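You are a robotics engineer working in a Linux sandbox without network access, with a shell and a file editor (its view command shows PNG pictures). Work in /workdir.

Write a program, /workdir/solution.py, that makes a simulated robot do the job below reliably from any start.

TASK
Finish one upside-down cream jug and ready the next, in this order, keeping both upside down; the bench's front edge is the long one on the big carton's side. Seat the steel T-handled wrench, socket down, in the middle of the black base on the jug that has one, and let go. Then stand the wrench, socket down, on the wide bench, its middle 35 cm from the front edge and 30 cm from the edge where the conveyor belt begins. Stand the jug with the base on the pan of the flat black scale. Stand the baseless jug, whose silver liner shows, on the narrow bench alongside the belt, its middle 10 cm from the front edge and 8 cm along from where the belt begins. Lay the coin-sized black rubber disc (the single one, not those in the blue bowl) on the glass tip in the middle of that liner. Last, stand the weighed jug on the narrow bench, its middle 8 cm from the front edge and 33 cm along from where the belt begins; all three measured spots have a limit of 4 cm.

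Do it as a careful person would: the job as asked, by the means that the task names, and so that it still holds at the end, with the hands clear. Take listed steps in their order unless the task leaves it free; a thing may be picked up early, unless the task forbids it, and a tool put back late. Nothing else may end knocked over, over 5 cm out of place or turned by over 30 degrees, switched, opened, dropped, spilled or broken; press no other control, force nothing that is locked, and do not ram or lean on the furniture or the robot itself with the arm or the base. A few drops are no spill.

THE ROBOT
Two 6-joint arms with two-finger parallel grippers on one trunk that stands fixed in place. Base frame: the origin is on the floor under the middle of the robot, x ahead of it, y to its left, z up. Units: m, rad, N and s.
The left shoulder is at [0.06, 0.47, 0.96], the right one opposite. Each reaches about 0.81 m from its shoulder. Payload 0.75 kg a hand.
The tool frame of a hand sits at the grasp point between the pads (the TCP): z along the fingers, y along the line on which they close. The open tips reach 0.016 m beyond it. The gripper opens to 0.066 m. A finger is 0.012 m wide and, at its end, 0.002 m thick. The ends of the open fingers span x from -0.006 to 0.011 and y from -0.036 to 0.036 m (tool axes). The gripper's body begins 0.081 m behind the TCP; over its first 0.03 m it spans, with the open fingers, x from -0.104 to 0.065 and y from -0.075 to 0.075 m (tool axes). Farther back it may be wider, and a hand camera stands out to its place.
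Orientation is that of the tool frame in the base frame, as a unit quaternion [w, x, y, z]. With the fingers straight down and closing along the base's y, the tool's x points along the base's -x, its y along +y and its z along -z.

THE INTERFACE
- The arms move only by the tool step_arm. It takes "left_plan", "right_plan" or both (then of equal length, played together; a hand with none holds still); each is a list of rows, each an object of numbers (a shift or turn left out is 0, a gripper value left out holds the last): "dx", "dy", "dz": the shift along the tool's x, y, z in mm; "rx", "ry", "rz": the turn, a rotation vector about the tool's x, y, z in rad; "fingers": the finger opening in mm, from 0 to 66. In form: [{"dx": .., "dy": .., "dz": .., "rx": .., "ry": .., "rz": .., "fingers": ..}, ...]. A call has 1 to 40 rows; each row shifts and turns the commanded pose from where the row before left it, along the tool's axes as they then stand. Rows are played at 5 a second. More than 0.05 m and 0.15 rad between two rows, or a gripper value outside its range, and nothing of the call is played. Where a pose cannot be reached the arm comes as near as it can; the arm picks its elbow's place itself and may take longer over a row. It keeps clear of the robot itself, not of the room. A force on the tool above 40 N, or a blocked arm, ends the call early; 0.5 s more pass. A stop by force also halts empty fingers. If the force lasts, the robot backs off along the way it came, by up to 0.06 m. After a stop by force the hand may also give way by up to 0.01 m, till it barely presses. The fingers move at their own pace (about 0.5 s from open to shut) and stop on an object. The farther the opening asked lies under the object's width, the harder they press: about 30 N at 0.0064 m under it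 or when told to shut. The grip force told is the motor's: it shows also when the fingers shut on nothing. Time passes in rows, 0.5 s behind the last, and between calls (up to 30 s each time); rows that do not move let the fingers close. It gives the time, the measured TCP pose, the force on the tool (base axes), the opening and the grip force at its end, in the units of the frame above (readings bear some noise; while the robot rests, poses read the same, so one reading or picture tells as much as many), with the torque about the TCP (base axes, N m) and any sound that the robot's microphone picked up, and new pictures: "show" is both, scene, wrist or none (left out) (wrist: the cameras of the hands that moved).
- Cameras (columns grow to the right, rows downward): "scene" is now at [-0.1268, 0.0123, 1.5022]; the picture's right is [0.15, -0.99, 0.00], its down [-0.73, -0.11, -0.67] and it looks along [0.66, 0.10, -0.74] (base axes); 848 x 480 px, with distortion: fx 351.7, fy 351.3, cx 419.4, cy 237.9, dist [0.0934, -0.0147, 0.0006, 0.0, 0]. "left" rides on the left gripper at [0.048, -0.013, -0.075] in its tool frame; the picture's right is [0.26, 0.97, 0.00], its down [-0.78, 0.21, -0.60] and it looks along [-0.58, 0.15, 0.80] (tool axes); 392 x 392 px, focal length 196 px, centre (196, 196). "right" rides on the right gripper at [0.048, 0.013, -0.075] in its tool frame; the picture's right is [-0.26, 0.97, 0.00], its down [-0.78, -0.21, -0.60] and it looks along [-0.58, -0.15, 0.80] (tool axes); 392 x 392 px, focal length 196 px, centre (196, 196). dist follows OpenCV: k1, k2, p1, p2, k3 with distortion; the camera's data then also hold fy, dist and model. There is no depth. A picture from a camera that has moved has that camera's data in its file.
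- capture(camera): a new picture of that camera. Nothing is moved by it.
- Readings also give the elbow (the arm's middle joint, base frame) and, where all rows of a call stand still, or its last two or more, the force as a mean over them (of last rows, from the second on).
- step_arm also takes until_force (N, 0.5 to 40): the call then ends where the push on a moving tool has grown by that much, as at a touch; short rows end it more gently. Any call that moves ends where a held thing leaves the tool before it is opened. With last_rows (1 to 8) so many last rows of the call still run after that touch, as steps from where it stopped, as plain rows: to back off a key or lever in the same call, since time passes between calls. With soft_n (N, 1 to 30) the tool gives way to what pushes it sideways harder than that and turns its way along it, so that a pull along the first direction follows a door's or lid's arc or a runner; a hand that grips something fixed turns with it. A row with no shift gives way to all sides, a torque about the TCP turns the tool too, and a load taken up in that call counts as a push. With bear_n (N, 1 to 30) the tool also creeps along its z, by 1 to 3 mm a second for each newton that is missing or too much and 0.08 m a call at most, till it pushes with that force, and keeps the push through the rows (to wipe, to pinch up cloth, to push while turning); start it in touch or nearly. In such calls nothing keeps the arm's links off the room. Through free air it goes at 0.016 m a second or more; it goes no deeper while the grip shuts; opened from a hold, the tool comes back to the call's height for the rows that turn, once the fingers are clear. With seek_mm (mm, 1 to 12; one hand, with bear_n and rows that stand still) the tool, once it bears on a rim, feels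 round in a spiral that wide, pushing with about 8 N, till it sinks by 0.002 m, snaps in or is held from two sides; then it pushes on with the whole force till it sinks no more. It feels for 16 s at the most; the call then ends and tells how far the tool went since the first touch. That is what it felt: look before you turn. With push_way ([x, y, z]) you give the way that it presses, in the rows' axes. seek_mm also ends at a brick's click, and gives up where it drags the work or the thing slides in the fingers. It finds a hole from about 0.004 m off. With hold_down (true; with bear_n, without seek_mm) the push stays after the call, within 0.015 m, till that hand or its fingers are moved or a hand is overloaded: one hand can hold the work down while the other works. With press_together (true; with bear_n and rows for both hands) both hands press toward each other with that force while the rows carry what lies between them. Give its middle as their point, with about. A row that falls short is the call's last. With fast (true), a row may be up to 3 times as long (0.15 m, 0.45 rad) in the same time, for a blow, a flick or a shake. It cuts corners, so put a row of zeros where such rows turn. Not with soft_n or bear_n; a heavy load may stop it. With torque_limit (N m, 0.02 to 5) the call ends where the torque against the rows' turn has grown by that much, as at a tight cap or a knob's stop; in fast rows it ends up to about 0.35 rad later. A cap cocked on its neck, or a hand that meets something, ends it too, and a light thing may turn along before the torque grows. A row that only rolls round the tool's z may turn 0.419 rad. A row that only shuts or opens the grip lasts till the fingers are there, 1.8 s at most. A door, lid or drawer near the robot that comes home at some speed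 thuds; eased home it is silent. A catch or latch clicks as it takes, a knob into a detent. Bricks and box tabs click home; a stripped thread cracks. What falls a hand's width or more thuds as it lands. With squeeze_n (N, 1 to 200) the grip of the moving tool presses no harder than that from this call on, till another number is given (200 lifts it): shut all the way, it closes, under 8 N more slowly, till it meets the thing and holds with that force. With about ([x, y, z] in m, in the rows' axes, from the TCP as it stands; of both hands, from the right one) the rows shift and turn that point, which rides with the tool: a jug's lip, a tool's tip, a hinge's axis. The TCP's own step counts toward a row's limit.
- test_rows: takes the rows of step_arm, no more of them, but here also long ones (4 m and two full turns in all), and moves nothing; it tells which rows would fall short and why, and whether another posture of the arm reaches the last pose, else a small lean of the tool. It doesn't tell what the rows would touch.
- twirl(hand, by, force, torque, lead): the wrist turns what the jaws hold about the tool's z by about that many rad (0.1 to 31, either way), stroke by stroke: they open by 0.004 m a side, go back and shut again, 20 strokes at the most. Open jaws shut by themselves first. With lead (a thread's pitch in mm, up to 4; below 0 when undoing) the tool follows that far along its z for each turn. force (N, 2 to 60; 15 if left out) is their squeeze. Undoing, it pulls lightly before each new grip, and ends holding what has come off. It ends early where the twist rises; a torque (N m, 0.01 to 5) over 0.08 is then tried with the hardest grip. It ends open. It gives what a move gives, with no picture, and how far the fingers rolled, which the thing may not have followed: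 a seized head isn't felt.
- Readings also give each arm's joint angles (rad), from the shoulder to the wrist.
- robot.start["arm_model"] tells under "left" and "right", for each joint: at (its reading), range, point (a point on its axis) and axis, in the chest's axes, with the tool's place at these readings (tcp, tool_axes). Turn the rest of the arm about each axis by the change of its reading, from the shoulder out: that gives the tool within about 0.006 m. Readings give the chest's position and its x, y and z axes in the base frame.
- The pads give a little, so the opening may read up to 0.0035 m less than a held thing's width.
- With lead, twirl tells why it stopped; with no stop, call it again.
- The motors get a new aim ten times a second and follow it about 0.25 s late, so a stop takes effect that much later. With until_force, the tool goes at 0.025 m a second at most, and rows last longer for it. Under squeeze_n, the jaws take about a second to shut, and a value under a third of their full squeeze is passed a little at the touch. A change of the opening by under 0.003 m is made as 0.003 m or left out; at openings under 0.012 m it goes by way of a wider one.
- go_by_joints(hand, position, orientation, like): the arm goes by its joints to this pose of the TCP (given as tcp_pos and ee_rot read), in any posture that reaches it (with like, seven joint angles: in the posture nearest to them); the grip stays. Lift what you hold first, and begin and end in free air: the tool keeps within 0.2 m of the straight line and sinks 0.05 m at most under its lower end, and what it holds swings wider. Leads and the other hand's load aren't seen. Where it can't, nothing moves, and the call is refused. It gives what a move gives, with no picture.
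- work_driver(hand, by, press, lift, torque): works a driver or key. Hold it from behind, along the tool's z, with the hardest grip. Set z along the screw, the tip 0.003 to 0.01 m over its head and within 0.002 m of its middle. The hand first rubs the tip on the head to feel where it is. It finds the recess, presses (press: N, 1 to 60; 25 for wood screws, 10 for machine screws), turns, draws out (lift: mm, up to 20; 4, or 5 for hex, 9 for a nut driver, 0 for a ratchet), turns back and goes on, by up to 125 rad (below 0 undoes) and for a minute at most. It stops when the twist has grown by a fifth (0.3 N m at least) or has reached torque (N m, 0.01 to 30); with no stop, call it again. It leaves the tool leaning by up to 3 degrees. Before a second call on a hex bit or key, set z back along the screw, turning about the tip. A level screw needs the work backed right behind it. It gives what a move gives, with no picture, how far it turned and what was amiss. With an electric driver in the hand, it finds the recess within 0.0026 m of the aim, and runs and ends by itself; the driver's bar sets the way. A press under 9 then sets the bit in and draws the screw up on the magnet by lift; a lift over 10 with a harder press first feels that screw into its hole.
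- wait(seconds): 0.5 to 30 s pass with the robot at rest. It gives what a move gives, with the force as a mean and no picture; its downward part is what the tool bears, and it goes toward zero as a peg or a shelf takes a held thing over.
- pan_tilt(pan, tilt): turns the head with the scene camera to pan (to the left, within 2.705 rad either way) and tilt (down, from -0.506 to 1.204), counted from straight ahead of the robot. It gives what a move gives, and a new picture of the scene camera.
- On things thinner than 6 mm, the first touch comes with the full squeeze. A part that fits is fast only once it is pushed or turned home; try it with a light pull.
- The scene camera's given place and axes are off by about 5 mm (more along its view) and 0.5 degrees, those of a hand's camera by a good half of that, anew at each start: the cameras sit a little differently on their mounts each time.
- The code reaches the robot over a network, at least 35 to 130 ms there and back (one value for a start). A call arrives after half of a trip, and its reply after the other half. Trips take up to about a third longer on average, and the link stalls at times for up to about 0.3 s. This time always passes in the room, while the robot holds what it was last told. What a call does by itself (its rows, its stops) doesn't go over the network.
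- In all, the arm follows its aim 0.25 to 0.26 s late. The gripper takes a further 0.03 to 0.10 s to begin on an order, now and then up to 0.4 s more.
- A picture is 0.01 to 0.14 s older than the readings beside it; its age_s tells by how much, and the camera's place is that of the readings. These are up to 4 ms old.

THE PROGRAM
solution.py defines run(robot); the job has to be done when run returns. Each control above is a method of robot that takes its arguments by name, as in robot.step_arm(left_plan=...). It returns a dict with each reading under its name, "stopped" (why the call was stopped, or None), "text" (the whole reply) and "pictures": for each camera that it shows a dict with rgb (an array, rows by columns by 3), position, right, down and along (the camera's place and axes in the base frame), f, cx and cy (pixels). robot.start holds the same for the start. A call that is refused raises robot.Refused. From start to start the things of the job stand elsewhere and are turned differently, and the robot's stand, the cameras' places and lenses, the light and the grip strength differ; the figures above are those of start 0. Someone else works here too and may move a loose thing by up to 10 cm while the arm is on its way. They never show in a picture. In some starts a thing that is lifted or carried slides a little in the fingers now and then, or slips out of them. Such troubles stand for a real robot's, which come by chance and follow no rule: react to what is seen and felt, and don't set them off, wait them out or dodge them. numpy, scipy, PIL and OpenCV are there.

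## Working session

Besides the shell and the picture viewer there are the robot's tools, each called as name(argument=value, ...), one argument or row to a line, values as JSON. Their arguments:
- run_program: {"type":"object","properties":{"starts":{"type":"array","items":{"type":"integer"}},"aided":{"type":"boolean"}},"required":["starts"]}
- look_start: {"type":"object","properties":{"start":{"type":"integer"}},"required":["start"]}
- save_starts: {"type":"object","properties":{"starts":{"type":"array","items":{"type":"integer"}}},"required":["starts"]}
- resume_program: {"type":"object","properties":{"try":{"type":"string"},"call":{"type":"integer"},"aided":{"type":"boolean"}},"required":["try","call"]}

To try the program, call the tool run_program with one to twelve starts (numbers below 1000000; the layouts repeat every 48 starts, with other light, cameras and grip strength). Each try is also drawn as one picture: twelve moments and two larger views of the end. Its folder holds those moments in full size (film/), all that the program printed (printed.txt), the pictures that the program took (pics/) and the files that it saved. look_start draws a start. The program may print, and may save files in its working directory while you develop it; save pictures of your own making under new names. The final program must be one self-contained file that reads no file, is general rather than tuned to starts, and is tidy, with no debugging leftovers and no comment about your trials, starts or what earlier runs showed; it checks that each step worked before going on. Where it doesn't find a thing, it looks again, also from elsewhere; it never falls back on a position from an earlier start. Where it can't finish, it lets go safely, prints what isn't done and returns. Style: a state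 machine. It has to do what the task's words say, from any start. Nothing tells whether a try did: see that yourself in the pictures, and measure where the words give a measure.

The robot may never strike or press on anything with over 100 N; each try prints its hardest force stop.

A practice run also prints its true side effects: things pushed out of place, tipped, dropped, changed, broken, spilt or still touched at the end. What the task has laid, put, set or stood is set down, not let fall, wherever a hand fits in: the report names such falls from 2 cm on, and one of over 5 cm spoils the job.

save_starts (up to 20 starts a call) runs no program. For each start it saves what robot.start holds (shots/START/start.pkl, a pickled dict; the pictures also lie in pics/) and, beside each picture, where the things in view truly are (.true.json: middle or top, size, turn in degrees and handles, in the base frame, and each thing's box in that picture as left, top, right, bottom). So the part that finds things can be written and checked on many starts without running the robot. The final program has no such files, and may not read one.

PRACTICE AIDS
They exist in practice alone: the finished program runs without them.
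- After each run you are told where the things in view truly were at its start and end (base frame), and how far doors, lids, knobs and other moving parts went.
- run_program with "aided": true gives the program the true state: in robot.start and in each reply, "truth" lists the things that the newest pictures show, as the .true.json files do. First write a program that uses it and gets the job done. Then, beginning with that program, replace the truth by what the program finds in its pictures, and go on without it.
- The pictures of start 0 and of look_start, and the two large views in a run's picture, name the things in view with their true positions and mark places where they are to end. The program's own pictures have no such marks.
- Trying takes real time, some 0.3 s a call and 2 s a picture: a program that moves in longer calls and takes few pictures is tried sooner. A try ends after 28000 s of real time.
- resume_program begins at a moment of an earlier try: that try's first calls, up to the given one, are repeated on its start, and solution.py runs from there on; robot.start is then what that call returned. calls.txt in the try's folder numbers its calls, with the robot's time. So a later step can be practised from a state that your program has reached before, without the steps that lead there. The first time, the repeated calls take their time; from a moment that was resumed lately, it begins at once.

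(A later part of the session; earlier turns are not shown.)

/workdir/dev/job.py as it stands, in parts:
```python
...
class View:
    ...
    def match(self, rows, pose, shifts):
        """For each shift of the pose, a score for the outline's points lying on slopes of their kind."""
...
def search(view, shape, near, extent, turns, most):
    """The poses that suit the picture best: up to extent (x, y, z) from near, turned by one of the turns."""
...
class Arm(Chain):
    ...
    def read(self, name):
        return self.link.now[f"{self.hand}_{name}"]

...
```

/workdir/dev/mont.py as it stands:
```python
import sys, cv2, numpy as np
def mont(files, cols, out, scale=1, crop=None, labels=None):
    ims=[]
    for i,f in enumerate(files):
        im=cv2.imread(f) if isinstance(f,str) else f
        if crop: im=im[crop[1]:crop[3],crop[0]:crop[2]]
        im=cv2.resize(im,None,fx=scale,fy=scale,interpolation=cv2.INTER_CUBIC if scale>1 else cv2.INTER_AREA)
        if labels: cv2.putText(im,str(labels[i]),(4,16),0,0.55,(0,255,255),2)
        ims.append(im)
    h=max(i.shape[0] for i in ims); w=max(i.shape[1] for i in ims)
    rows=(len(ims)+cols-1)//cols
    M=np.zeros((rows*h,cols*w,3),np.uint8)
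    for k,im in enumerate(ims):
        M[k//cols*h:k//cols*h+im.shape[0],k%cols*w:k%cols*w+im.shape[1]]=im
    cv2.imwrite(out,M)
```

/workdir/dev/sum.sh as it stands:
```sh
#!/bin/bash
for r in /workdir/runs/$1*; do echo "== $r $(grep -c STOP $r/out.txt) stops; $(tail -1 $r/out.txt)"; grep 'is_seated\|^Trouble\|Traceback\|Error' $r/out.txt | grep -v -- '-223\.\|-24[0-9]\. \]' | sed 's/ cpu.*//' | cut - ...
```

```bash
cd /workdir; dev/sum.sh 038 | cut -c1-200; grep -v ' S \|check_load\|held H\|by_joints' runs/038_start20/out.txt | cut -c1-150 | awk '/ seat_wrench/{f=1} /stand_wrench/{f=0} f' | grep -v 'find H' | head -90
```

```text
== /workdir/runs/038_start20 0 stops; calls 647 clock 967.4
Trouble with the wrench: the wrench does not go into the base.
  #416-417 is_seated True true [ 0.2 -1.5  0. ] t0 dyaw 1.0
  #611-612 is_seated True true [-0.2 -0.5  1. ] t0 dyaw 16.0
#646 look_over t=966.0 socket w [704. 350. 756.] y-81 t0 z0.72; based va [ 437. -278.  841.] y68 t0 z0.72; baseless [477. -32. 841.] y8 t0 z0.72; rubber t [452. -36. 948.] y-111 t0 z0.944
== /workdir/runs/038_start21 1 stops; calls 286 clock 525.5
  #65-66 is_seated True true [1.2 0.5 0. ] t0 dyaw 0.0
Trouble while laying the disc on the glass tip: the right arm was stopped: stopped in row 12 (right hand): the held thing left the
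  #250-251 is_seated True true [ 0.9 -0.4  1. ] t0 dyaw 10.0
#285 look_over t=524.1 socket w [657. 370. 756.] y-150 t0 z0.72; based va [ 385. -270.  841.] y76 t0 z0.72; baseless [411. -34. 841.] y6 t0 z0.72; rubber t [387. -37. 948.] y151 t0 z0.944
== /workdir/runs/038_start22 0 stops; calls 265 clock 506.7
  #61-62 is_seated True true [1.2 1.5 0. ] t0 dyaw 0.0
  #231-232 is_seated True true [-0.7  0.1  1. ] t0 dyaw 18.0
#264 look_over t=505.2 socket w [645. 297. 756.] y172 t0 z0.72; based va [ 383. -312.  841.] y61 t0 z0.72; baseless [388. -81. 841.] y-171 t0 z0.72; rubber t [412. -77. 948.] y-108 t0 z0.944
== /workdir/runs/038_start23 0 stops; calls 240 clock 478.2
  #46-47 is_seated True true [1.2 1.5 0. ] t0 dyaw 1.0
  #204-205 is_seated True true [0.1 0.5 1. ] t0 dyaw 27.0
#239 look_over t=476.8 socket w [649. 360. 756.] y-137 t0 z0.72; based va [ 387. -271.  841.] y76 t0 z0.72; baseless [408. -34. 841.] y15 t0 z0.72; rubber t [384. -40. 948.] y-93 t0 z0.944
== /workdir/runs/038_start24 0 stops; calls 267 clock 487.8
  #68-69 is_seated True true [ 0.2 -0.5  0. ] t0 dyaw 1.0
  #231-232 is_seated True true [ 0.1 -0.4  1. ] t0 dyaw 32.0
#266 look_over t=486.4 socket w [604. 348. 756.] y-177 t0 z0.72; based va [ 340. -272.  841.] y72 t0 z0.72; baseless [342. -33. 841.] y174 t0 z0.72; rubber t [367. -36. 948.] y-109 t0 z0.944
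== /workdir/runs/038_start25 0 stops; calls 254 clock 476.2
  #70-71 is_seated True true [ 0.8 -0.5  0. ] t0 dyaw 0.0
  #218-219 is_seated True true [-0.8 -0.3  1. ] t0 dyaw -42.0
#253 look_over t=474.8 socket w [653. 299. 756.] y-119 t0 z0.72; based va [ 388. -325.  841.] y69 t0 z0.72; baseless [386. -75. 841.] y162 t0 z0.72; rubber t [409. -83. 948.] y-105 t0 z0.944
== /workdir/runs/038_start27 0 stops; calls 272 clock 511.4
  #52-53 is_seated True true [ 1.2 -0.5  0. ] t0 dyaw 1.0
  #236-237 is_seated True true [0. 0. 1.] t0 dyaw 38.0
#271 look_over t=510.0 socket w [643. 308. 756.] y-121 t0 z0.72; based va [ 381. -317.  841.] y80 t0 z0.72; baseless [419. -84. 841.] y0 t0 z0.72; rubber t [394. -84. 948.] y-97 t0 z0.944
== /workdir/runs/038_start28 0 stops; calls 300 clock 548.1
  #49-50 is_seated True true [1.2 0.5 0. ] t0 dyaw 1.0
  #210-211 is_seated False true [-0.2 -2.1  5. ] t22 dyaw -24.0
  #243-244 is_seated False true [-0.2 -2.1  5. ] t22 dyaw -24.0
  #265-266 is_seated True true [-0.2 -0.1  1. ] t0 dyaw -24.0
#299 look_over t=546.7 socket w [653. 390. 756.] y-159 t0 z0.72; based va [ 387. -223.  841.] y72 t0 z0.72; baseless [387.   8. 841.] y-140 t0 z0.72; rubber t [406.  24. 948.] y-119 t0 z0.944
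== /workdir/runs/038_start29 0 stops; calls 265 clock 487.4
  #60-61 is_seated True true [1.2 0.5 0. ] t0 dyaw 1.0
Trouble while laying the disc on the glass tip: the disc is not where it was.
  #230-231 is_seated True true [-0.6 -0.1  1. ] t0 dyaw -7.0
#264 look_over t=486.0 socket w [657. 350. 756.] y-133 t0 z0.72; based va [ 384. -266.  841.] y73 t0 z0.72; baseless [383. -41. 841.] y-161 t0 z0.72; rubber t [406. -33. 948.] y-33 t0 z0.944
#13 seat_wrench t=22.9 socket w [ 438. -288.  756.] y-136 t0 z0.72; based va [433. -98. 841.] y78 t0 z0.72; baseless [546. 140. 841.] y6 t0 z0.72; rub
  #13-13 is_seated False true [  10.2 -165.5 -244. ] t0 dyaw 11.0 cpu 0.0
  #14-14 choose right z [0.24, 0.24, -0.94] p [ 449.4 -295.5  782.2] q [ 20.4  24.8 117.5  23.3  20.9 -44.9] dyaw -10 q [43.5 16.7 76.4 -3.4 67.1 10.1
  #14-25 take w 7.0 off [-15.4  19.6  -6.2] skew [-3.   3.6  1.1] held-nominal [-1.4  0.4 -0.9] cpu 1.4
  #28-29 compare est [ 24.9 -20.8  47.4] [-1.6 -4.4  4.9] true [ 25.2 -22.5  43. ] t5 dyaw 5.0 cpu 8.3
  #31-32 compare est [ 2.4  1.7 11.1] [-0.  -2.   0.3] true [ 2.2 -0.5 10. ] t3 dyaw 0.0 cpu 3.1
  #33-34 compare est [ 0.3  0.6 12.8] [-1.  -1.  -0.1] true [ 0.2 -1.5 12. ] t2 dyaw -1.0 cpu 3.2
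  #34-58 inch [ -0.3  -0.6 -10.8] lead [-2.6 34.9  2.1  1.9  9.7  0.7] cpu 0.1
  #58-59 compare est [1.9 2.  5.6] [-1.8 -7.1 -1.6] true [ 1.2 -0.5  8. ] t7 dyaw -1.0 cpu 2.8
  #62-63 compare est [ 2.5  2.4 13.2] [-0.1  0.8  0. ] true [ 4.2 -0.5 13. ] t3 dyaw 1.0 cpu 2.8
  #63-72 inch [-2.5 -2.4 -0. ] lead [ 0.  14.7 -6.   1.2  3.  -3.9] cpu 0.0
  #72-73 compare est [ 0.5  0.1 11.9] [-0.3  1.9  1.5] true [ 2.2 -2.5 11. ] t3 dyaw 1.0 cpu 3.1
  #74-75 compare est [-0.   1.3 12.2] [-0.2  0.2 -0.2] true [ 0.2 -1.5 12. ] t2 dyaw 0.0 cpu 2.8
  #75-77 inch [ 0.  -1.3 -0. ] lead [ 2.8  7.9 -2.8 -0.6  1.2  2.8] cpu 0.0
  #77-78 compare est [-0.1 -0.  10. ] [-0.3  0.6 -0.2] true [ 0.2 -2.5  9. ] t2 dyaw -1.0 cpu 2.7
  #79-80 compare est [ 0.8 -0.7 14.4] [ 0.   0.3 -0.2] true [ 1.2 -3.5 14. ] t3 dyaw -1.0 cpu 2.9
  #80-83 inch [-0.8  0.7 -0. ] lead [ -1.5 -15.9  -6.4   0.5   1.4   3.9] cpu 0.0
  #83-84 compare est [ 0.3  0.3 17. ] [ 0.  -0.   0.3] true [ 1.2 -3.5 16. ] t3 dyaw 0.0 cpu 2.9
  #84-114 inch [ -0.3  -0.3 -15. ] lead [-0.2 19.  -5.2  2.8  5.1  5.9] cpu 0.1
  #114-115 compare est [-0.3  0.3 11.1] [-0.3  0.6  0.3] true [ 1.2 -2.5 10. ] t2 dyaw 0.0 cpu 2.4
  #118-119 compare est [ 1.2 -0.6 12.4] [-0.2 -0.3  0.6] true [ 2.2 -4.5 12. ] t3 dyaw 0.0 cpu 2.6
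  #119-122 inch [-1.2  0.6 -0. ] lead [-3.7 16.  -3.1 -0.1  1.5 -4.5] cpu 0.0
  #122-123 compare est [ 1.9 -1.7 11.6] [-2.2 -0.4  0.8] true [ 2.2 -4.5 11. ] t1 dyaw 0.0 cpu 2.8
  #124-125 compare est [-0.1 -0.1 15.5] [-0.2  0.2  0.5] true [ 1.2 -4.5 15. ] t2 dyaw -1.0 cpu 2.8
  #125-155 inch [  0.1   0.1 -13.5] lead [-7.  31.4  9.  -4.9 -2.6  1.6] cpu 0.1
  #155-156 compare est [ 2.2 -2.6  9.8] [-4.5  0.4  0.7] true [ 3.2 -3.5  9. ] t2 dyaw -1.0 cpu 2.6
  #159-160 compare est [ 2.7 -0.9 13.8] [-0.7  0.4 -0. ] true [ 3.2 -1.5 13. ] t3 dyaw -2.0 cpu 2.9
  #160-165 inch [-2.7  0.9 -0. ] lead [ 2.5 12.  -4.5 -3.4  3.1 -2.8] cpu 0.0
  #165-166 compare est [ 0.7 -0.4 12.1] [-1.2  0.7  0.2] true [ 1.2 -1.5 12. ] t2 dyaw -2.0 cpu 2.8
  #166-196 inch [ -0.7   0.4 -10.1] lead [-4.9 32.8 10.5 -7.3  4.8  1.2] cpu 0.1
  #196-197 compare est [4.4 0.8 9.4] [-4.3 -1.   0.5] true [ 3.2 -0.5  9. ] t3 dyaw -2.0 cpu 2.9
  #200-201 compare est [ 1.9  1.7 13.2] [ 0.4  0.2 -0.3] true [ 2.2 -3.5 13. ] t4 dyaw -3.0 cpu 3.1
  #201-206 inch [-1.9 -1.7 -0. ] lead [-1.7 10.2 -4.6  1.7  6.7  1.9] cpu 0.0
  #206-207 compare est [ 1.3  1.2 10.8] [-0.3 -0.  -0.4] true [ 1.2 -3.5 11. ] t3 dyaw -3.0 cpu 3.1
  #208-209 compare est [-0.9 -0.6 14.6] [ 0.4  0.  -0.2] true [-0.8 -5.5 15. ] t4 dyaw -2.0 cpu 3.2
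  #209-213 inch [ 0.9  0.6 -0. ] lead [ -0.2 -13.2  -2.3   1.5   1.6   4.5] cpu 0.0
  #213-214 compare est [ 1.4  0.3 18.6] [ 0.6 -1.1  0.1] true [ 1.2 -5.5 18. ] t5 dyaw -2.0 cpu 3.0
  #214-222 inch [-1.4 -0.3 -0. ] lead [ 0.1 -7.8  4.7  1.2 -4.2  1.5] cpu 0.0
  #222-223 compare est [ 0.5  0.2 21.3] [ 0.6 -1.2  0.2] true [ 0.2 -5.5 21. ] t5 dyaw -2.0 cpu 3.1
  #223-253 inch [ -0.5  -0.2 -19.3] lead [ -3.8  35.3   7.2 -11.9   4.1   1.5] cpu 0.1
  #253-254 compare est [ 0.2 -3.7 10.7] [-4.6  2.   0.8] true [ 0.2 -5.5 10. ] t1 dyaw -2.0 cpu 2.7
  #257-258 compare est [ 1.  -1.2 14.2] [-0.   0.1 -0.2] true [ 3.2 -5.5 14. ] t4 dyaw -3.0 cpu 2.8
  #258-260 inch [-1.   1.2 -0. ] lead [-3.3 12.6 -1.7  2.2  4.1  2.6] cpu 0.0
  #260-261 compare est [ 0.1 -0.1 12.5] [-0.   0.1  0.1] true [ 2.2 -3.5 12. ] t4 dyaw -3.0 cpu 2.8
  #261-291 inch [ -0.1   0.1 -10.5] lead [ -9.1  31.2  12.1 -16.9   0.1   2.6] cpu 0.1
  #291-292 compare est [ 3.4 -2.4  9.4] [-5.5  1.1  0.4] true [ 3.2 -3.5  9. ] t2 dyaw -2.0 cpu 2.9
  #295-296 compare est [ 2.7 -0.  14.4] [ 0.2  0.1 -0.3] true [ 2.2 -3.5 14. ] t4 dyaw -3.0 cpu 3.1
  #296-301 inch [-2.7  0.  -0. ] lead [-1.7 10.7 -1.1 -3.5  5.8 -0.9] cpu 0.0
  #301-302 compare est [ 0.3 -0.7 12.6] [ 0.3  0.7 -0.2] true [ 0.2 -3.5 12. ] t4 dyaw -3.0 cpu 2.6
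  #302-332 inch [ -0.3   0.7 -10.6] lead [ -7.   29.8   4.4 -14.9  -0.4   3.1] cpu 0.1
  #332-333 compare est [-1.1  0.   6.2] [-3.9  1.5 -0.4] true [ 0.2 -1.5  8. ] t5 dyaw -4.0 cpu 3.1
  #336-337 compare est [ 5.6  3.1 18.7] [ 1.3 -3.4 -1. ] true [ 4.2 -4.5 17. ] t7 dyaw -4.0 cpu 2.9
  #338-339 compare est [-2.1  0.6 14.4] [-0.1  0.3  0.1] true [-1.8 -5.5 13. ] t4 dyaw -3.0 cpu 2.9
  #339-351 inch [ 2.1 -0.6 -0. ] lead [ 1.  14.2 -0.1 -1.5 -1.   2.4] cpu 0.0
  #351-352 compare est [ 0.5 -3.5 12.8] [-2.6  1.2  0.2] true [ 0.2 -8.5 11. ] t1 dyaw -3.0 cpu 2.8
  #353-354 compare est [ 1.6 -2.6 12.8] [-0.1  2.   1.4] true [ 3.2 -8.5 13. ] t4 dyaw -3.0 cpu 2.9
  #355-356 compare est [ 0.2 -0.3 14.3] [-0.2 -1.2 -1. ] true [ 0.2 -6.5 13. ] t5 dyaw -4.0 cpu 3.1
  #356-386 inch [ -0.2   0.3 -12.3] lead [ -3.7  37.3   9.5 -20.9   6.8   2.7] cpu 0.1
  #386-387 compare est [-0.5 -5.3 11.6] [-4.3  3.5  1.3] true [ 1.2 -6.5  9. ] t2 dyaw -2.0 cpu 3.2
Trouble with the wrench: the wrench does not go into the base.
  #395-396 compare est [ 33.5 -35.2  20.1] [ 3.  -2.8  2.2] true [ 34.2 -38.5  20. ] t4 dyaw 1.0 cpu 10.1
  #398-399 compare est [-0.2  0.9 16.2] [-0.5 -0.3 -0.5] true [ 0.2  0.5 16. ] t0 dyaw -1.0 cpu 3.2
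  #399-408 inch [  0.2  -0.9 -14.2] lead [ 1.8 13.3  2.3  0.9 -3.9  0.5] cpu 0.0
  #408-409 compare est [-1.8 -1.   2.1] [-0.7  2.5 -1. ] true [1.2 0.5 2. ] t2 dyaw -1.0 cpu 3.1
  #409-412 touch_down True lag [ 1.9  0.6 -2.3] F [14.3, 7.9, 13.3] cpu 0.0
#416 seat_wrench t=533.6 socket w [ 429. -124. 1000.] y-146 t0 z0.964; based va [434. -98. 841.] y78 t0 z0.72; baseless [546. 140. 841.] y6 t0 z0.72; 
  #417 rest H Wrench 0.60/191 [ 429.9 -122.4  954.1] yaw 32.8 tilt [-1.5 -0.9] d [ 0.5  0.1 -0.1]
  #416-417 is_seated True true [ 0.2 -1.5  0. ] t0 dyaw 1.0 cpu 4.9
```

```bash
cd /workdir && grep -v ' S ' runs/038_start20/out.txt | cut -c1-170 | awk '/ seat_wrench/{f=1} /#58-59/{f=0} f' | head -34; echo ...; grep -v ' S ' runs/038_start20/out.txt | cut -c1-170 | grep -A14 '^Trouble with the wrench'; cat dev/mo.py | head -30
```

```text
#13 seat_wrench t=22.9 socket w [ 438. -288.  756.] y-136 t0 z0.72; based va [433. -98. 841.] y78 t0 z0.72; baseless [546. 140. 841.] y6 t0 z0.72; rubber t [ 430. -210.  
  #13-13 is_seated False true [  10.2 -165.5 -244. ] t0 dyaw 11.0 cpu 0.0
  #14-14 choose right z [0.24, 0.24, -0.94] p [ 449.4 -295.5  782.2] q [ 20.4  24.8 117.5  23.3  20.9 -44.9] dyaw -10 q [43.5 16.7 76.4 -3.4 67.1 10.1] cpu 0.0
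  #16 find H Wrench 0.66/137 [ 441.7 -290.1  710.3] yaw 43.6 tilt [ 0.3 -4.8] d [-10.2   7.6  -9.8]
  #18 find H Wrench 0.45/151 [ 428.4 -280.1  713.8] yaw 44.6 tilt [-1.6  2.9] d [ 7.3 12.7  4.1]
  #14-25 take w 7.0 off [-15.4  19.6  -6.2] skew [-3.   3.6  1.1] held-nominal [-1.4  0.4 -0.9] cpu 1.4
  #27 held H Wrench 0.65/118 [ 426.5 -277.7  745.1] yaw 44.9 tilt [-1.4  5.1] d [2.9 2.5 4.1]
  #26-27 check_load w 7.0 socket w [ 435. -287.  783.] y-136 t1 z0.746 cpu 2.7
  #29 held H Wrench 0.65/121 [ 453.6 -141.3 1007.7] yaw 36.0 tilt [ 1.3 -0.5] d [-0.2 -0.2 -0.4]
  #29-29 check_load w 7.0 socket w [ 453. -145. 1043.] y-142 t5 z0.997 cpu 2.8
  #29 find H BasedJug 0.79/55 [ 407.7 -119.5  718.9] yaw 76.2 tilt [0.2 4.1] d [  5.8 -11.3   4.6]
  #28-29 compare est [ 24.9 -20.8  47.4] [-1.6 -4.4  4.9] true [ 25.2 -22.5  43. ] t5 dyaw 5.0 cpu 8.3
  #32 held H Wrench 0.66/125 [ 433.7 -118.9  975.4] yaw 31.3 tilt [ 1.  -1.7] d [ 0.   0.1 -0.3]
  #32-32 check_load w 7.0 socket w [ 430. -123. 1010.] y-147 t3 z0.969 cpu 3.0
  #32 find H BasedJug 0.81/100 [ 436.1 -127.1  720.5] yaw 75.9 tilt [-1.5 -1.2] d [-1.7  0.1  4. ]
  #31-32 compare est [ 2.4  1.7 11.1] [-0.  -2.   0.3] true [ 2.2 -0.5 10. ] t3 dyaw 0.0 cpu 3.1
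  #34 held H Wrench 0.70/131 [ 431.9 -120.7  977.1] yaw 30.6 tilt [-0.4 -1.4] d [ 0.1  0.  -0.1]
  #34-34 check_load w 7.0 socket w [ 428. -124. 1012.] y-148 t2 z0.973 cpu 3.1
  #34 find H BasedJug 0.79/93 [ 437.1 -127.5  720.4] yaw 75.8 tilt [-1.5 -1.3] d [ 0.4 -0.7 -0.1]
  #33-34 compare est [ 0.3  0.6 12.8] [-1.  -1.  -0.1] true [ 0.2 -1.5 12. ] t2 dyaw -1.0 cpu 3.2
  #34-58 inch [ -0.3  -0.6 -10.8] lead [-2.6 34.9  2.1  1.9  9.7  0.7] cpu 0.1
  #59 held H Wrench 0.69/128 [ 438.6 -116.7  970.7] yaw 29.3 tilt [ 2.  -7.1] d [0.  0.2 1. ]
  #59-59 check_load w 6.7 socket w [ 432. -121. 1006.] y-148 t7 z0.956 cpu 2.7
  #59 find H BasedJug 0.72/96 [ 438.5 -126.3  721.2] yaw 75.8 tilt [-1.8 -0.4] d [5.  2.6 0.7]
#416 seat_wrench t=533.6 socket w [ 429. -124. 1000.] y-146 t0 z0.964; based va [434. -98. 841.] y78 t0 z0.72; baseless [546. 140. 841.] y6 t0 z0.72; rubber t [ 430. -210
  #417 find H BasedJug 0.77/85 [ 430.2 -119.7  710.2] yaw 77.0 tilt [ 0.3 -0.4] d [ 1.1 -0.4 -0.9]
  #417 rest H Wrench 0.60/191 [ 429.9 -122.4  954.1] yaw 32.8 tilt [-1.5 -0.9] d [ 0.5  0.1 -0.1]
  #416-417 is_seated True true [ 0.2 -1.5  0. ] t0 dyaw 1.0 cpu 4.9
#417 stand_wrench t=534.3 socket w [ 429. -124. 1000.] y-146 t0 z0.964; based va [434. -98. 841.] y78 t0 z0.72; baseless [546. 140. 841.] y6 t0 z0.72; rubber t [ 430. -21
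  #419-419 choose left z [0.4, -0.84, -0.36] p [ 483.2 -102.5 1029.2] q [49.7 39.1 61.3 50.6 17.9 38.4] dyaw 60 q [  8.   53.1  88.4   6.5 -30.4  88.8] cpu 0.1
  #420-421 by_joints [ 48.1   8.6 109.1 -25.6 -11.7 107.7] [ 47.9   7.7 108.6 -26.4 -11.4 108.1] t 550.0 cpu 0.0
  #423 find H WrenchedJug 0.66/224 [ 405.  -133.9  725.7] yaw 81.2 tilt [-3.7  6.7] d [-1.7 11.2  3.6]
  #424-425 by_joints [47.8 20.3 85.3 38.9 10.8 55.9] [47.9 19.1 85.9 39.8 10.4 54.8] t 557.6 cpu 0.0
  #427 find H WrenchedJug 0.49/147 [ 439.6 -121.5  723.6] yaw 81.0 tilt [-0.1 -0.2] d [-3.3 -7.6  0.6]
...
Trouble with the wrench: the wrench does not go into the base.
  #396 held H Wrench 0.60/104 [ 458.1 -159.1  973.9] yaw 34.3 tilt [-0.1  0.5] d [ 0.2  0.8 -2.6]
  #396-396 check_load w 5.6 socket w [ 462. -161. 1020.] y-146 t4 z0.976 cpu 3.1
  #396 find H BasedJug 0.78/87 [ 419.2 -143.   708.7] yaw 77.1 tilt [-4.1  1.2] d [-2.1  2.7 -3.8]
  #395-396 compare est [ 33.5 -35.2  20.1] [ 3.  -2.8  2.2] true [ 34.2 -38.5  20. ] t4 dyaw 1.0 cpu 10.1
  #399 held H Wrench 0.61/102 [ 426.5 -119.3  971.3] yaw 31.5 tilt [-0.3 -0.5] d [ 0.1 -0.4  0.7]
  #399-399 check_load w 5.6 socket w [ 428. -122. 1016.] y-148 t0 z0.98 cpu 3.1
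  #399 find H BasedJug 0.79/66 [ 429.4 -119.3  711.1] yaw 77.0 tilt [ 0.2 -0.6] d [ 0.9 -0.5  1.5]
  #398-399 compare est [-0.2  0.9 16.2] [-0.5 -0.3 -0.5] true [ 0.2  0.5 16. ] t0 dyaw -1.0 cpu 3.2
  #399-408 inch [  0.2  -0.9 -14.2] lead [ 1.8 13.3  2.3  0.9 -3.9  0.5] cpu 0.0
  #409 held H Wrench 0.66/111 [ 425.5 -121.5  957.1] yaw 31.0 tilt [-1.9  1.7] d [-0.1  0.  -0.4]
  #409-409 check_load w 5.6 socket w [ 429. -122. 1002.] y-148 t2 z0.963 cpu 3.1
  #409 find H BasedJug 0.80/51 [ 427.  -120.1  711.1] yaw 77.0 tilt [0.1 0.1] d [ 0.6 -0.3  0. ]
  #408-409 compare est [-1.8 -1.   2.1] [-0.7  2.5 -1. ] true [1.2 0.5 2. ] t2 dyaw -1.0 cpu 3.1
  #409-412 touch_down True lag [ 1.9  0.6 -2.3] F [14.3, 7.9, 13.3] cpu 0.0
import sys,glob,cv2; sys.path.insert(0,'/workdir/dev')
from mont import mont
cols,scale=int(sys.argv[1]),float(sys.argv[2]); ims=[]
for a in sys.argv[3:]:
    if 'start' in a: run=a; continue
    n=''.join(c for c in a if c.isdigit()); sh=a[len(n):]
    f=sorted(glob.glob(f'/workdir/runs/{run}/ov/{int(n):03d}_*{sh}*.jpg'))[-1]
    ims.append(cv2.imread(f))
h=min(i.shape[0] for i in ims); ims=[i[:h] for i in ims]
import numpy as np
while len(ims)%cols: ims.append(ims[0]*0)
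im=np.vstack([np.hstack(ims[i:i+cols]) for i in range(0,len(ims),cols)])
cv2.imwrite('/workdir/view/a.png',cv2.resize(im,None,fx=scale,fy=scale,interpolation=cv2.INTER_AREA))
```

```bash
cd /workdir && cat src/p2*.py
```

```text
# ---------------------------------------------------------------- seeing

def camera_of(picture):
    u, _, vt = np.linalg.svd(np.array([picture["right"], picture["down"], picture["along"]], float).T)
    return Pose(np.array(picture["position"], float), u @ vt)


class View:
    """A picture with its camera, whose axes are the picture's right, its down and the line of sight."""

    def __init__(self, picture, pose=None):
        self.pose = pose or camera_of(picture)
        self.focal = np.array([picture["f"], picture.get("fy", picture["f"])], float)
        self.centre = np.array([picture["cx"], picture["cy"]], float) - 0.5
        self.distortion = np.array(picture.get("dist", np.zeros(5)), float)
        self.rgb = picture["rgb"]
        self.image = np.log(cv2.GaussianBlur(picture["rgb"].astype(np.float32), (0, 0), 0.7) + 12)
        soft = cv2.GaussianBlur(self.image, (0, 0), 1.1)
        self.slopes = [cv2.Sobel(soft, cv2.CV_32F, *way, scale=0.125) for way in ((1, 0), (0, 1))]
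        self.free = np.pad(np.ones(np.subtract(self.image.shape[:2], 6), np.uint8), 3)

    def project(self, points):
        q = self.pose.local(points)
        depth = np.maximum(q[..., 2], 1e-3)
        x, y = q[..., 0] / depth, q[..., 1] / depth
        if self.distortion.any():
            k1, k2, p1, p2, k3 = self.distortion
            r2 = np.minimum(x * x + y * y, 3.0)
            g = 1 + r2 * (k1 + r2 * (k2 + r2 * k3))
            x, y = x * g + 2 * p1 * x * y + p2 * (r2 + 2 * x * x), y * g + p1 * (r2 + 2 * y * y) + 2 * p2 * x * y
        return np.stack([x, y], -1) * self.focal + self.centre

    def sample(self, image, pixels):
        flat = np.clip(pixels, -1e4, 1e4).astype(np.float32).reshape(-1, 2)
        sheet = np.pad(flat, ((0, 512 - len(flat) % 512), (0, 0))).reshape(-1, 512, 2)
        values = cv2.remap(image, sheet, None, cv2.INTER_LINEAR).reshape((-1,) + image.shape[2:])
        return values[:len(flat)].reshape(pixels.shape[:-1] + image.shape[2:])

    def sees(self, pixels):
        return self.sample(self.free, pixels) > 0

    def colours(self, points):
        """Logarithms of red, green and blue at those of the points that are in view."""
        pixels = self.project(points)
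        return self.sample(self.image, pixels)[self.sees(pixels)]

    def colour(self, points):
        values = self.colours(points)
        return np.median(values, 0) if len(values) else np.full(3, np.nan)

    def hide(self, points):
        """Takes the hull of the points out of the part of the picture that is looked at."""
        points = points[self.pose.local(points)[:, 2] > 0.004]
        if len(points) > 2:
            hull = cv2.convexHull(np.clip(self.project(points), -3000, 3000).round().astype(np.int32))
            cv2.fillPoly(self.free, [hull], 0)
            cv2.polylines(self.free, [hull], True, 0, 4)

    def without(self, *things):
        """This view less what the given (shape, pose) pairs cover."""
        view = copy(self)
        view.free = self.free.copy()
        for shape, pose in things:
            for points in shape.hulls(pose.local(self.pose.p)):
                view.hide(pose.put(points))
        return view

    def lay(self, rows, pose):
        """Pixels of an outline, and its outward normals in the picture."""
        points = pose.put(rows[:, :3])
        pixels = self.project(points)
        along = self.project(points + 1e-4 * rows[:, 3:6] @ pose.R.T) - pixels
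        outward = self.project(points + 1e-4 * rows[:, 6:9] @ pose.R.T) - pixels
        normals = unit(along[:, ::-1] * [1, -1])
        return pixels, normals * np.where((normals * outward).sum(1) < 0, -1, 1)[:, None]

    def match(self, rows, pose, shifts):
        """For each shift of the pose, a score for the outline's points lying on slopes of their kind."""
        normals = self.lay(rows, pose)[1]
        pixels = self.project(pose.put(rows[:, :3]) + shifts[:, None])
        right, down = (self.sample(slope, pixels) for slope in self.slopes)
        across = step_of(right * normals[:, :1] + down * normals[:, 1:], rows[:, 9:])
        along = step_of(right * normals[:, 1:] - down * normals[:, :1], rows[:, 9:])
        return ((np.clip((across - np.abs(along)) / 0.04, -0.3, 1) - 0.25) * self.sees(pixels)).sum(1)

    def edges(self, pixels, normals, contrast, reach):
        """How far along each normal the best edge of its kind lies, and how much it is to be trusted."""
        steps = np.arange(-reach - 1, reach + 1.01, 0.5)
        at = pixels[:, None] + normals[:, None] * steps[:, None]
        values, seen = self.sample(self.image, at), self.sees(at)
        slope = step_of(values[:, 2:] - values[:, :-2], contrast[:, None]) * (seen[:, 2:] & seen[:, :-2])
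        before, here, after, offsets = slope[:, :-2], slope[:, 1:-1], slope[:, 2:], steps[2:-2]
        peaks = np.where((here >= after) & (here > before) & seen[:, 4:] & seen[:, :-4], np.maximum(here, 0), 0)
        best = np.argmax(np.sqrt(peaks) * (1 - 0.5 * (offsets / reach) ** 2), 1)
        a, b, c, peak = (part[np.arange(len(pixels)), best] for part in (before, here, after, peaks))
        between = np.clip(0.25 * (a - c) / np.minimum(a - 2 * b + c, -1e-6), -0.5, 0.5)
        return offsets[best] + between, np.clip(peak / 0.04 - 0.5, 0, 1) * self.sees(pixels)


def step_of(change, contrast):
    """The size of a change of colour, counted with its sign where a kind of contrast is expected."""
    signed, size = np.einsum("...i,...i", change, contrast), np.sqrt(np.einsum("...i,...i", change, change))
    return np.where(contrast.any(-1), signed, 0.5 * size)


class Sighting(NamedTuple):
    pose: Pose
    share: float    # of the outline in view that lies on edges
    count: int      # points of the outline that lie on edges

    def merit(self):
        """Points on edges count for a sighting, the other points in view against it."""
        return self.count * (1.6 - 0.6 / max(self.share, 0.01))

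    def or_better(self, *others):
        """This sighting, unless one of the others is clearly better."""
        best = max(others, key=Sighting.merit)
        return best if best.merit() > self.merit() + max(0.08 * self.merit(), 2) else self


def leading(scored, count):
    return [item for _, item in sorted(scored, key=lambda pair: -pair[0])[:count]]


def fit(view, shape, pose, spread, expected=None, reaches=(6, 4, 2.5, 2, 1.5)):
    """Moves the pose till the outline lies on the picture's edges.

    spread: how far it may lie from the expected pose, as shifts of the shape's top and as turns."""
    expected, spread, top = expected or pose, np.array(spread, float), shape.top * UP
    for reach in reaches:
        rows = shape.outline(pose.local(view.pose.p))
        pixels, normals = view.lay(rows, pose)
        offsets, trust = view.edges(pixels, normals, rows[:, 9:], reach)
        targets = pixels + normals * offsets[:, None]
        for _ in range(3):
            points, pivot = pose.put(rows[:, :3]), pose.put(top)
            pixels = view.project(points)
            miss = ((targets - pixels) * normals).sum(1)
            pull = np.stack([((view.project(points + 1e-5 * e) - pixels) * normals).sum(1) * 1e5 for e in np.eye(3)], 1)
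            J = np.hstack([pull, np.cross(points - pivot, pull)]) * spread
            weight = trust / (1 + (miss / max(0.5, reach / 4)) ** 2)
            off = np.r_[pivot - expected.put(top), turn_of(pose.R @ expected.R.T)] / spread
            step = spread * np.linalg.solve(J.T @ (J * weight[:, None]) + np.eye(6), J.T @ (weight * miss) - off)
            pose = pose.turned(step[3:], pivot).shifted(step[:3])
    count = int(((trust > 0.5) & (np.abs(miss) < 0.9)).sum())
    return Sighting(pose, count / max(view.sees(pixels).sum(), 1), count)


def search(view, shape, near, extent, turns, most):
    """The poses that suit the picture best: up to extent (x, y, z) from near, turned by one of the turns."""
    step = 2.5 * length(near.put(shape.top * UP) - view.pose.p) / view.focal[0]
    tiles = np.ceil(np.array(extent[:2]) / 0.04).astype(int)
    half = np.r_[extent[:2] / tiles, extent[2]]
    shifts = grid(*[np.linspace(-h, h, 2 * int(h / s + 0.5) + 1) * (h > s / 2) for h, s in zip(half, (step, step, 2 * step))])
    rough = []
    for middle in grid(*[h * np.arange(1 - n, n, 2) for h, n in zip(half, (*tiles, 1))]):
        pose = near.shifted(middle)
        scores = view.match(shape.outline(pose.local(view.pose.p), turning_part=False), pose, shifts)
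        rough.append((scores.max(), pose, scores))
    found, is_round = [], len(shape.round_outline(AHEAD + UP)) > 0
    for best, pose, scores in sorted(rough, key=lambda tile: -tile[0])[:2 * most if is_round else None]:
        good = np.argsort(-scores)[:12 if is_round else None]
        for angle in turns:
            turned = pose @ upright(np.zeros(3), angle)
            rows = shape.outline(turned.local(view.pose.p), round_part=False)
            total = scores[good] + view.match(rows, turned, shifts[good])
            found.append((total.max(), turned.shifted(shifts[good[total.argmax()]])))
    poses = []
    for pose in leading(found, None):
        if len(poses) < most and all(length(pose.p - other.p) > 3 * step or abs(wrap(pose.yaw() - other.yaw())) > 0.5
                                     for other in poses):
            poses.append(pose)
    return poses


def find(view, shape, near, extent, spread, swing=0.12, most=3, sway=0.0):
    """The best sighting up to extent from near, turned by up to swing and tilted by up to sway; or None."""
    swing, found = min(swing, shape.symmetry / 2), []
    turns = np.linspace(-swing, swing, 2 * int(swing / (0.04 if swing < 0.5 else 0.09)) + 1)
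    for tilt in grid([0, -sway, sway], [0, -sway, sway], [0])[:9 if sway else 1]:
        for pose in search(view, shape, near.turned(tilt, near.put(shape.top * UP)), np.array(extent), turns, most):
            seen = fit(view, shape, pose, spread, Pose(np.r_[pose.p[:2], near.p[2]], pose.R))
            if (seen.share >= shape.least_share and seen.count >= shape.least_count
                    and (extent[0] < 0.02 or shape.has_colour(view, seen.pose))):
                found.append(seen)
        if any(seen.share > 0.8 for seen in found):
            break
    return max(found, key=Sighting.merit, default=None)


def refit(view, shape, seen, guesses, shifts, spread, reaches):
    """The sighting, or a clearly better one that starts from a shifted guess, or from a turn about its axis."""
    tried = []
    for pose in guesses:
        scores = view.match(shape.outline(pose.local(view.pose.p), turning_part=False), pose, shifts)
        tried.append((scores.max(), pose.shifted(shifts[scores.argmax()])))
    seen = seen.or_better(*[fit(view, shape, pose, spread, reaches=reaches) for pose in leading(tried, 8)])
    spun = [seen.pose @ upright(np.zeros(3), by) for by in np.linspace(-0.24, 0.24, 8)] if shape.symmetry else []
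    return seen.or_better(seen, *[fit(view, shape, pose, spread, reaches=(3, 2, 1.5)) for pose in spun])


def find_held(view, shape, tool, last):
    """The best sighting of a thing that may have slid or swung between the pads since its last pose."""
    is_disc = isinstance(shape, Disc)
    spread = [0.0015] * 3 + [0.03] * 3 if is_disc else [0.004] * 3 + [0.06, 0.06, 0.015]
    unmoved, best = fit(view, shape, last, [1e-6] * 6, reaches=(1.5,)), fit(view, shape, last, spread)
    if best.share < 0.8:
        shifts = grid(np.linspace(-1, 1, 21), [-0.13, 0, 0.13], np.linspace(-0.4, 1, 12)) * shape.slide @ tool.R.T
        level = unit(np.cross(tool.R[:, 1], UP))
        guesses = [last.turned(by * tool.R[:, 1] + roll * level, last.p if is_disc else tool.p)
                   for by, roll in grid(shape.swings, np.linspace(-0.12, 0.12, 5))]
        best = refit(view, shape, best, guesses, shifts, spread, (3, 2, 1.5) if is_disc else (6, 4, 2.5, 2, 1.5))
    return unmoved.or_better(best)


def find_resting(view, shape, seat):
    """The best sighting of a thing that lies in its seat, or beside it and leaning."""
    spread, reaches = [0.003, 0.003, 0.003, 0.06, 0.06, 0.04], (3, 2.5, 2, 1.5)
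    best = fit(view, shape, seat, spread, reaches=reaches)
    shifts = grid(*[np.linspace(-0.012, 0.012, 17)] * 2, [0.0, 0.004, 0.008])
    if best.share < 0.88:
        best = refit(view, shape.in_seat(), best, [seat @ pose for pose in shape.leans()], shifts, spread, reaches)
    if best.share < 0.75:
        far = refit(view, shape, best, [seat @ pose for pose in shape.strays()], shifts - 0.004 * UP, spread, reaches)
        best = far if far.share > shape.least_share + 0.1 else best
    return best._replace(pose=seat @ shape.rested(seat.inverse() @ best.pose, seat.local(view.pose.p)))


def find_fingers(pictures, stated, opening):
    """How the dark fingers lie if their hand's camera sits as stated, from the brightest pixels of its pictures."""
    view = View(dict(pictures[0], rgb=np.max([picture["rgb"] for picture in pictures], 0)), stated)
    fingers, home = Fingers(opening), upright(np.zeros(3))
    rows, shifts = fingers.turning_outline(None), grid(*[np.arange(-10, 11) / 1000] * 3)
    rows = rows[rows[:, 2] > 0.0]
    grey, normals = cv2.GaussianBlur(view.image.mean(2), (0, 0), 1.3), view.lay(rows, home)[1]
    pixels = view.project(rows[:, :3] + shifts[:, None])
    outside = np.minimum(view.sample(grey, pixels + 2 * normals), view.sample(grey, pixels + 6 * normals))
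    rough = home.shifted(shifts[(outside - view.sample(grey, pixels - 2 * normals)).sum(1).argmax()])
    return fit(view, fingers, rough, [0.003] * 3 + [0.005] * 3, home, reaches=(3, 2.5, 2))
```

```bash
cd /workdir && ./py dev/mo.py 3 0.6 038_start20 16Wrench 18Wrench 29BasedJug 32BasedJug 396BasedJug 399BasedJug
```

```text
(no output)
```

View /workdir/view/a.png

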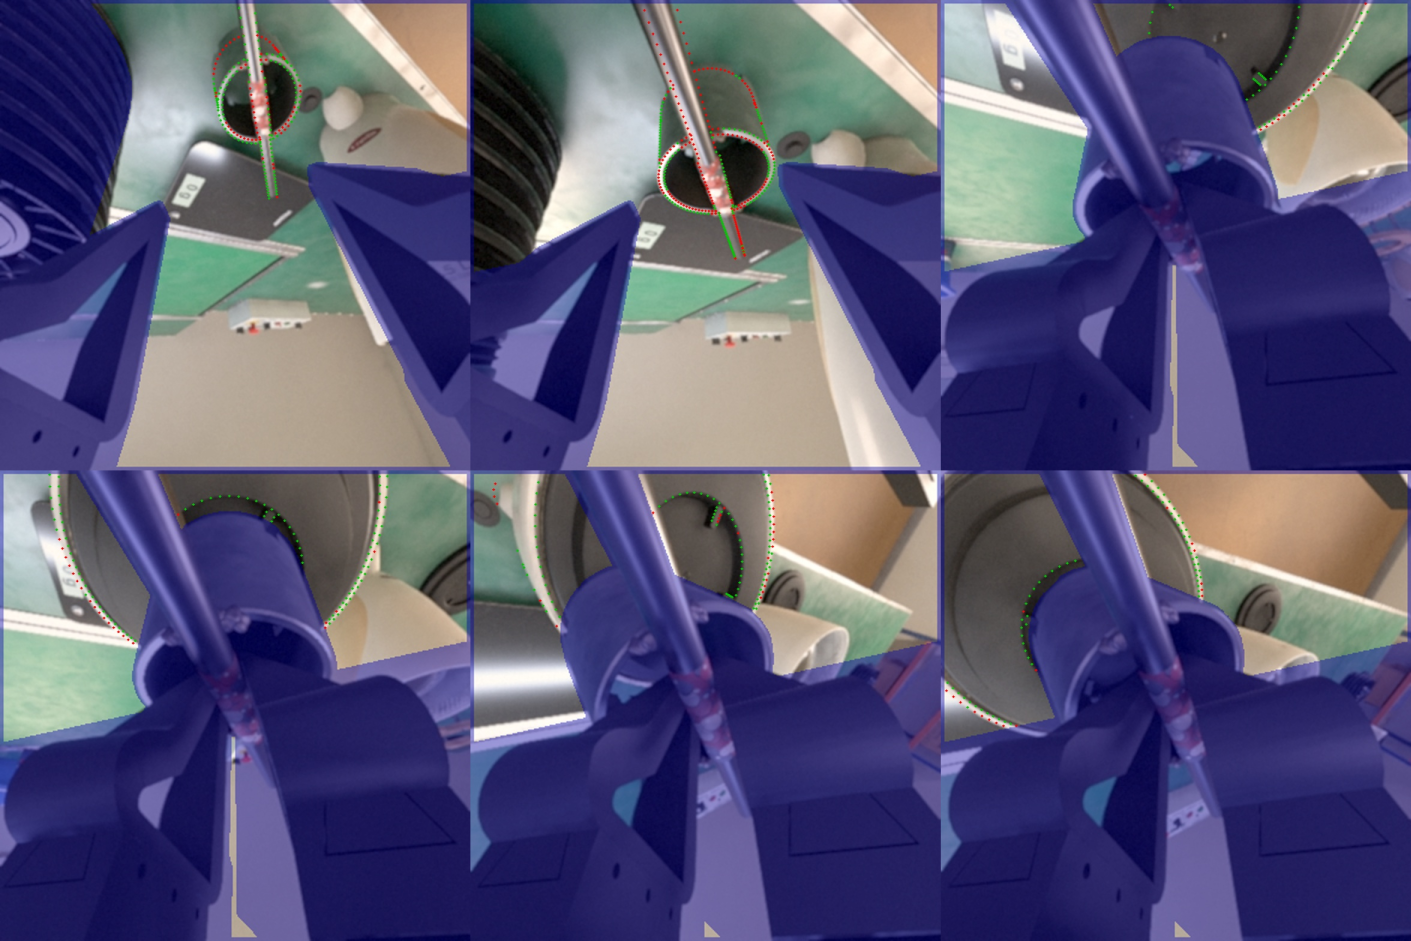

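```bash
cd /workdir && cat > /tmp/first.py <<'E'
import re,glob,sys
for d in sorted(glob.glob('/workdir/runs/03[2-9]_*')+glob.glob('/workdir/runs/0[4-9]*')):
    L=open(d+'/out.txt').read().split('\n')
    st=False; out=[]; last=''; n_inch=0; n0=None
    for l in L:
        if re.match(r'#\d+ seat_wrench',l): st=True
        if re.match(r'#\d+ stand_wrench',l): n0=l.split()[0]; break
        if st and ' take ' in l: tk=re.search(r'off (\[.*?\]) skew (\[.*?\])',l).groups()
        if st and 'find H BasedJug' in l: last=l
        if st and ' compare ' in l: out.append((last,l))
    if len(out)<2: continue
    f=out[0][0]; m=re.search(r'BasedJug (\S+) .*tilt (\[.*?\]) d (\[.*?\])',f)
    c=out[1]
    print(d[-11:],n0,m.group(1),m.group(2),m.group(3),'| est',re.search(r'est (\[.*?\])',out[0][1]).group(1),'| next',re.search(r'tilt (\[.*?\])',c[0]).group(1),re.search(r'\] (\[.*?\]) true .* (t\d+)',c[1]).groups())
E
python3 /tmp/first.py
```

```text
/032_start0 #53 0.86/75 [2.8 0.2] [-4.6  2.9  0.6] | est [ 37.9 -40.2  46.3] | next [-0.9 -0.2] ('[ 0.3 -0.  -0. ]', 't1')
032_start10 #66 0.84/78 [2.2 0.9] [ 0.8 -4.7  0.4] | est [ 33.6 -30.3  50.7] | next [-0.9 -0.9] ('[-0.1 -0.  -0.1]', 't1')
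032_start15 #61 0.86/76 [0.8 0. ] [ 4.9 -1.8 -2.1] | est [ 31.2 -32.2  45.2] | next [-1.2 -0.9] ('[ 0.1 -0.5 -0. ]', 't1')
/032_start2 #64 0.88/88 [ 1.7 -1.2] [ 6.2 -0.1 -3.3] | est [ 29.3 -37.3  49. ] | next [-1.1 -1.1] ('[-0.1  0.6  0. ]', 't1')
/032_start4 #80 0.93/80 [2.8 0.1] [-1.7  1.1  0.4] | est [ 38.8 -36.8  45.9] | next [-0.9 -0.5] ('[ 0.  -0.  -0.1]', 't1')
/032_start5 #49 0.83/85 [0.6 2.6] [-0.6 -2.6  1.9] | est [ 37.1 -29.3  48.8] | next [-0.4 -0.7] ('[ 0.5  0.1 -0.1]', 't1')
/034_start1 #113 0.86/60 [0.7 3.4] [-6.6 -4.6 -1.6] | est [ 38.9 -32.7  51.6] | next [-0.7 -2.1] ('[-0.1  0.3 -0. ]', 't2')
034_start10 #53 0.92/85 [1.8 1.1] [ 0.1 -5.1  0.5] | est [ 37.6 -29.1  51.8] | next [-0.7 -0.6] ('[-0.1  0.1 -0.1]', 't1')
034_start12 #53 0.91/69 [ 1.9 -0.6] [  4.2 -12.9  -4.1] | est [ 33.  -21.4  54. ] | next [-1.5 -1.1] ('[-0.2 -0.1  0.1]', 't2')
/034_start6 #71 0.78/69 [1.  1.6] [-2.8  0.2 -0.8] | est [ 37.  -35.8  52.2] | next [-0.8 -0.6] ('[ 0.1 -0.1 -0.1]', 't1')
035_start13 #55 0.90/85 [ 2.6 -1.9] [ 7.2 -4.3 -0.9] | est [ 31.4 -30.8  51.2] | next [-0.9 -1.2] ('[0.1 0.  0.2]', 't2')
035_start18 #118 0.86/68 [-0.1  3.7] [-7.1 -3.1 -2.4] | est [ 40.6 -34.4  55.1] | next [-0.9 -0.3] ('[ 0.1 -0.  -0.1]', 't3')
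035_start26 #70 0.89/71 [ 0.8 -1.7] [ 7.6 -3.1 -2.8] | est [ 28.1 -33.8  47.2] | next [-0.9 -0.7] ('[0.1 0.3 0.1]', 't1')
/035_start3 #51 0.88/59 [1.4 1.3] [-0.4 -4.6 -4.9] | est [ 34.7 -32.1  51.6] | next [-1.4 -0.3] ('[ 0.   0.9 -0.3]', 't2')
/035_start7 #48 0.85/68 [1.2 0.8] [-5.8 -0.8  0.9] | est [ 42.2 -33.1  48.7] | next [-0.7 -0.3] ('[ 0.2  0.2 -0.1]', 't1')
/035_start9 #63 0.93/79 [2.9 0.3] [-2.6  1.3  0.6] | est [ 38.9 -36.9  46.4] | next [-0.9 -0.3] ('[-0.1  0.6  0.2]', 't1')
036_start11 #54 0.87/68 [1.5 0.5] [ 5.3 -5.8 -2.4] | est [ 30.4 -30.   50.2] | next [-1.2 -1. ] ('[-0.  -0.   0.2]', 't2')
036_start14 #54 0.90/104 [1.7 1. ] [-1.4  6.1 -2.9] | est [ 33.8 -40.3  47.8] | next [-1.6 -0.4] ('[ 0.   0.2 -0.1]', 't2')
036_start16 #45 0.81/78 [1.3 3.4] [-11.9   7.1   3.3] | est [ 47.1 -39.1  49.7] | next [-0.8  1.1] ('[ 0.   0.9 -1.8]', 't1')
036_start17 #44 0.81/72 [1.9 2.7] [-2.6  0.6  0. ] | est [ 38.5 -33.2  52.6] | next [-0.9 -0.5] ('[ 0.   0.9 -0.2]', 't2')
036_start19 #120 0.88/75 [1.2 0.7] [-2.5 -5.5 -1.4] | est [ 38.3 -27.7  48.5] | next [-0.8 -0.4] ('[-0.   0.1  0.1]', 't1')
/036_start8 #57 0.85/79 [1.1 0.5] [-1.7  4.7 -0.9] | est [ 36.6 -38.2  49.7] | next [-0.7 -0.7] ('[0.1 0.5 0.2]', 't1')
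038_start20 #417 0.79/55 [0.2 4.1] [  5.8 -11.3   4.6] | est [ 24.9 -20.8  47.4] | next [-1.5 -1.2] ('[-0.  -2.   0.3]', 't3')
038_start21 #66 0.88/86 [ 0.1 -0.6] [13.9 -9.7 -2.1] | est [ 21.8 -26.7  50.7] | next [-0.7 -1.5] ('[0.3 0.3 0.1]', 't2')
038_start22 #62 0.86/95 [ 2.3 -2.3] [ 4.8 -1.5 -0.2] | est [ 29.8 -33.9  45.2] | next [-0.1 -0.6] ('[-0.2  0.1 -0.2]', 't0')
038_start23 #47 0.78/67 [0.1 2.7] [ 0.8 -3.2 -0.7] | est [ 32.2 -33.7  50.7] | next [-0.7 -1.1] ('[0.2 0.3 0.2]', 't2')
038_start24 #69 0.95/70 [1.  0.6] [-6.2 -1.4 -1.2] | est [ 43.5 -36.3  48.1] | next [-0.6 -0.2] ('[0.1 0.3 0.1]', 't1')
038_start25 #71 0.88/78 [3.  2.7] [-3.7  2.1 -1.3] | est [ 35.8 -34.7  54. ] | next [ 0.3 -0.3] ('[ 0.3  0.  -0.4]', 't2')
038_start27 #53 0.92/81 [ 1.2 -0.2] [ 0.8 -0.4 -2.2] | est [ 36.3 -34.   46.5] | next [-0.8 -0.5] ('[ 0.1 -0.   0.4]', 't1')
038_start28 #50 0.81/75 [ 1.5 -1. ] [ 5.  -2.6 -1.4] | est [ 31.1 -34.6  46.4] | next [-0.5 -1. ] ('[ 0.1 -0.2 -0. ]', 't1')
038_start29 #61 0.86/86 [0.9 1.4] [ 3.9 -1.2 -0.9] | est [ 27.5 -35.3  47.2] | next [-0.7 -1.3] ('[0.3 0.2 0.1]', 't2')
```

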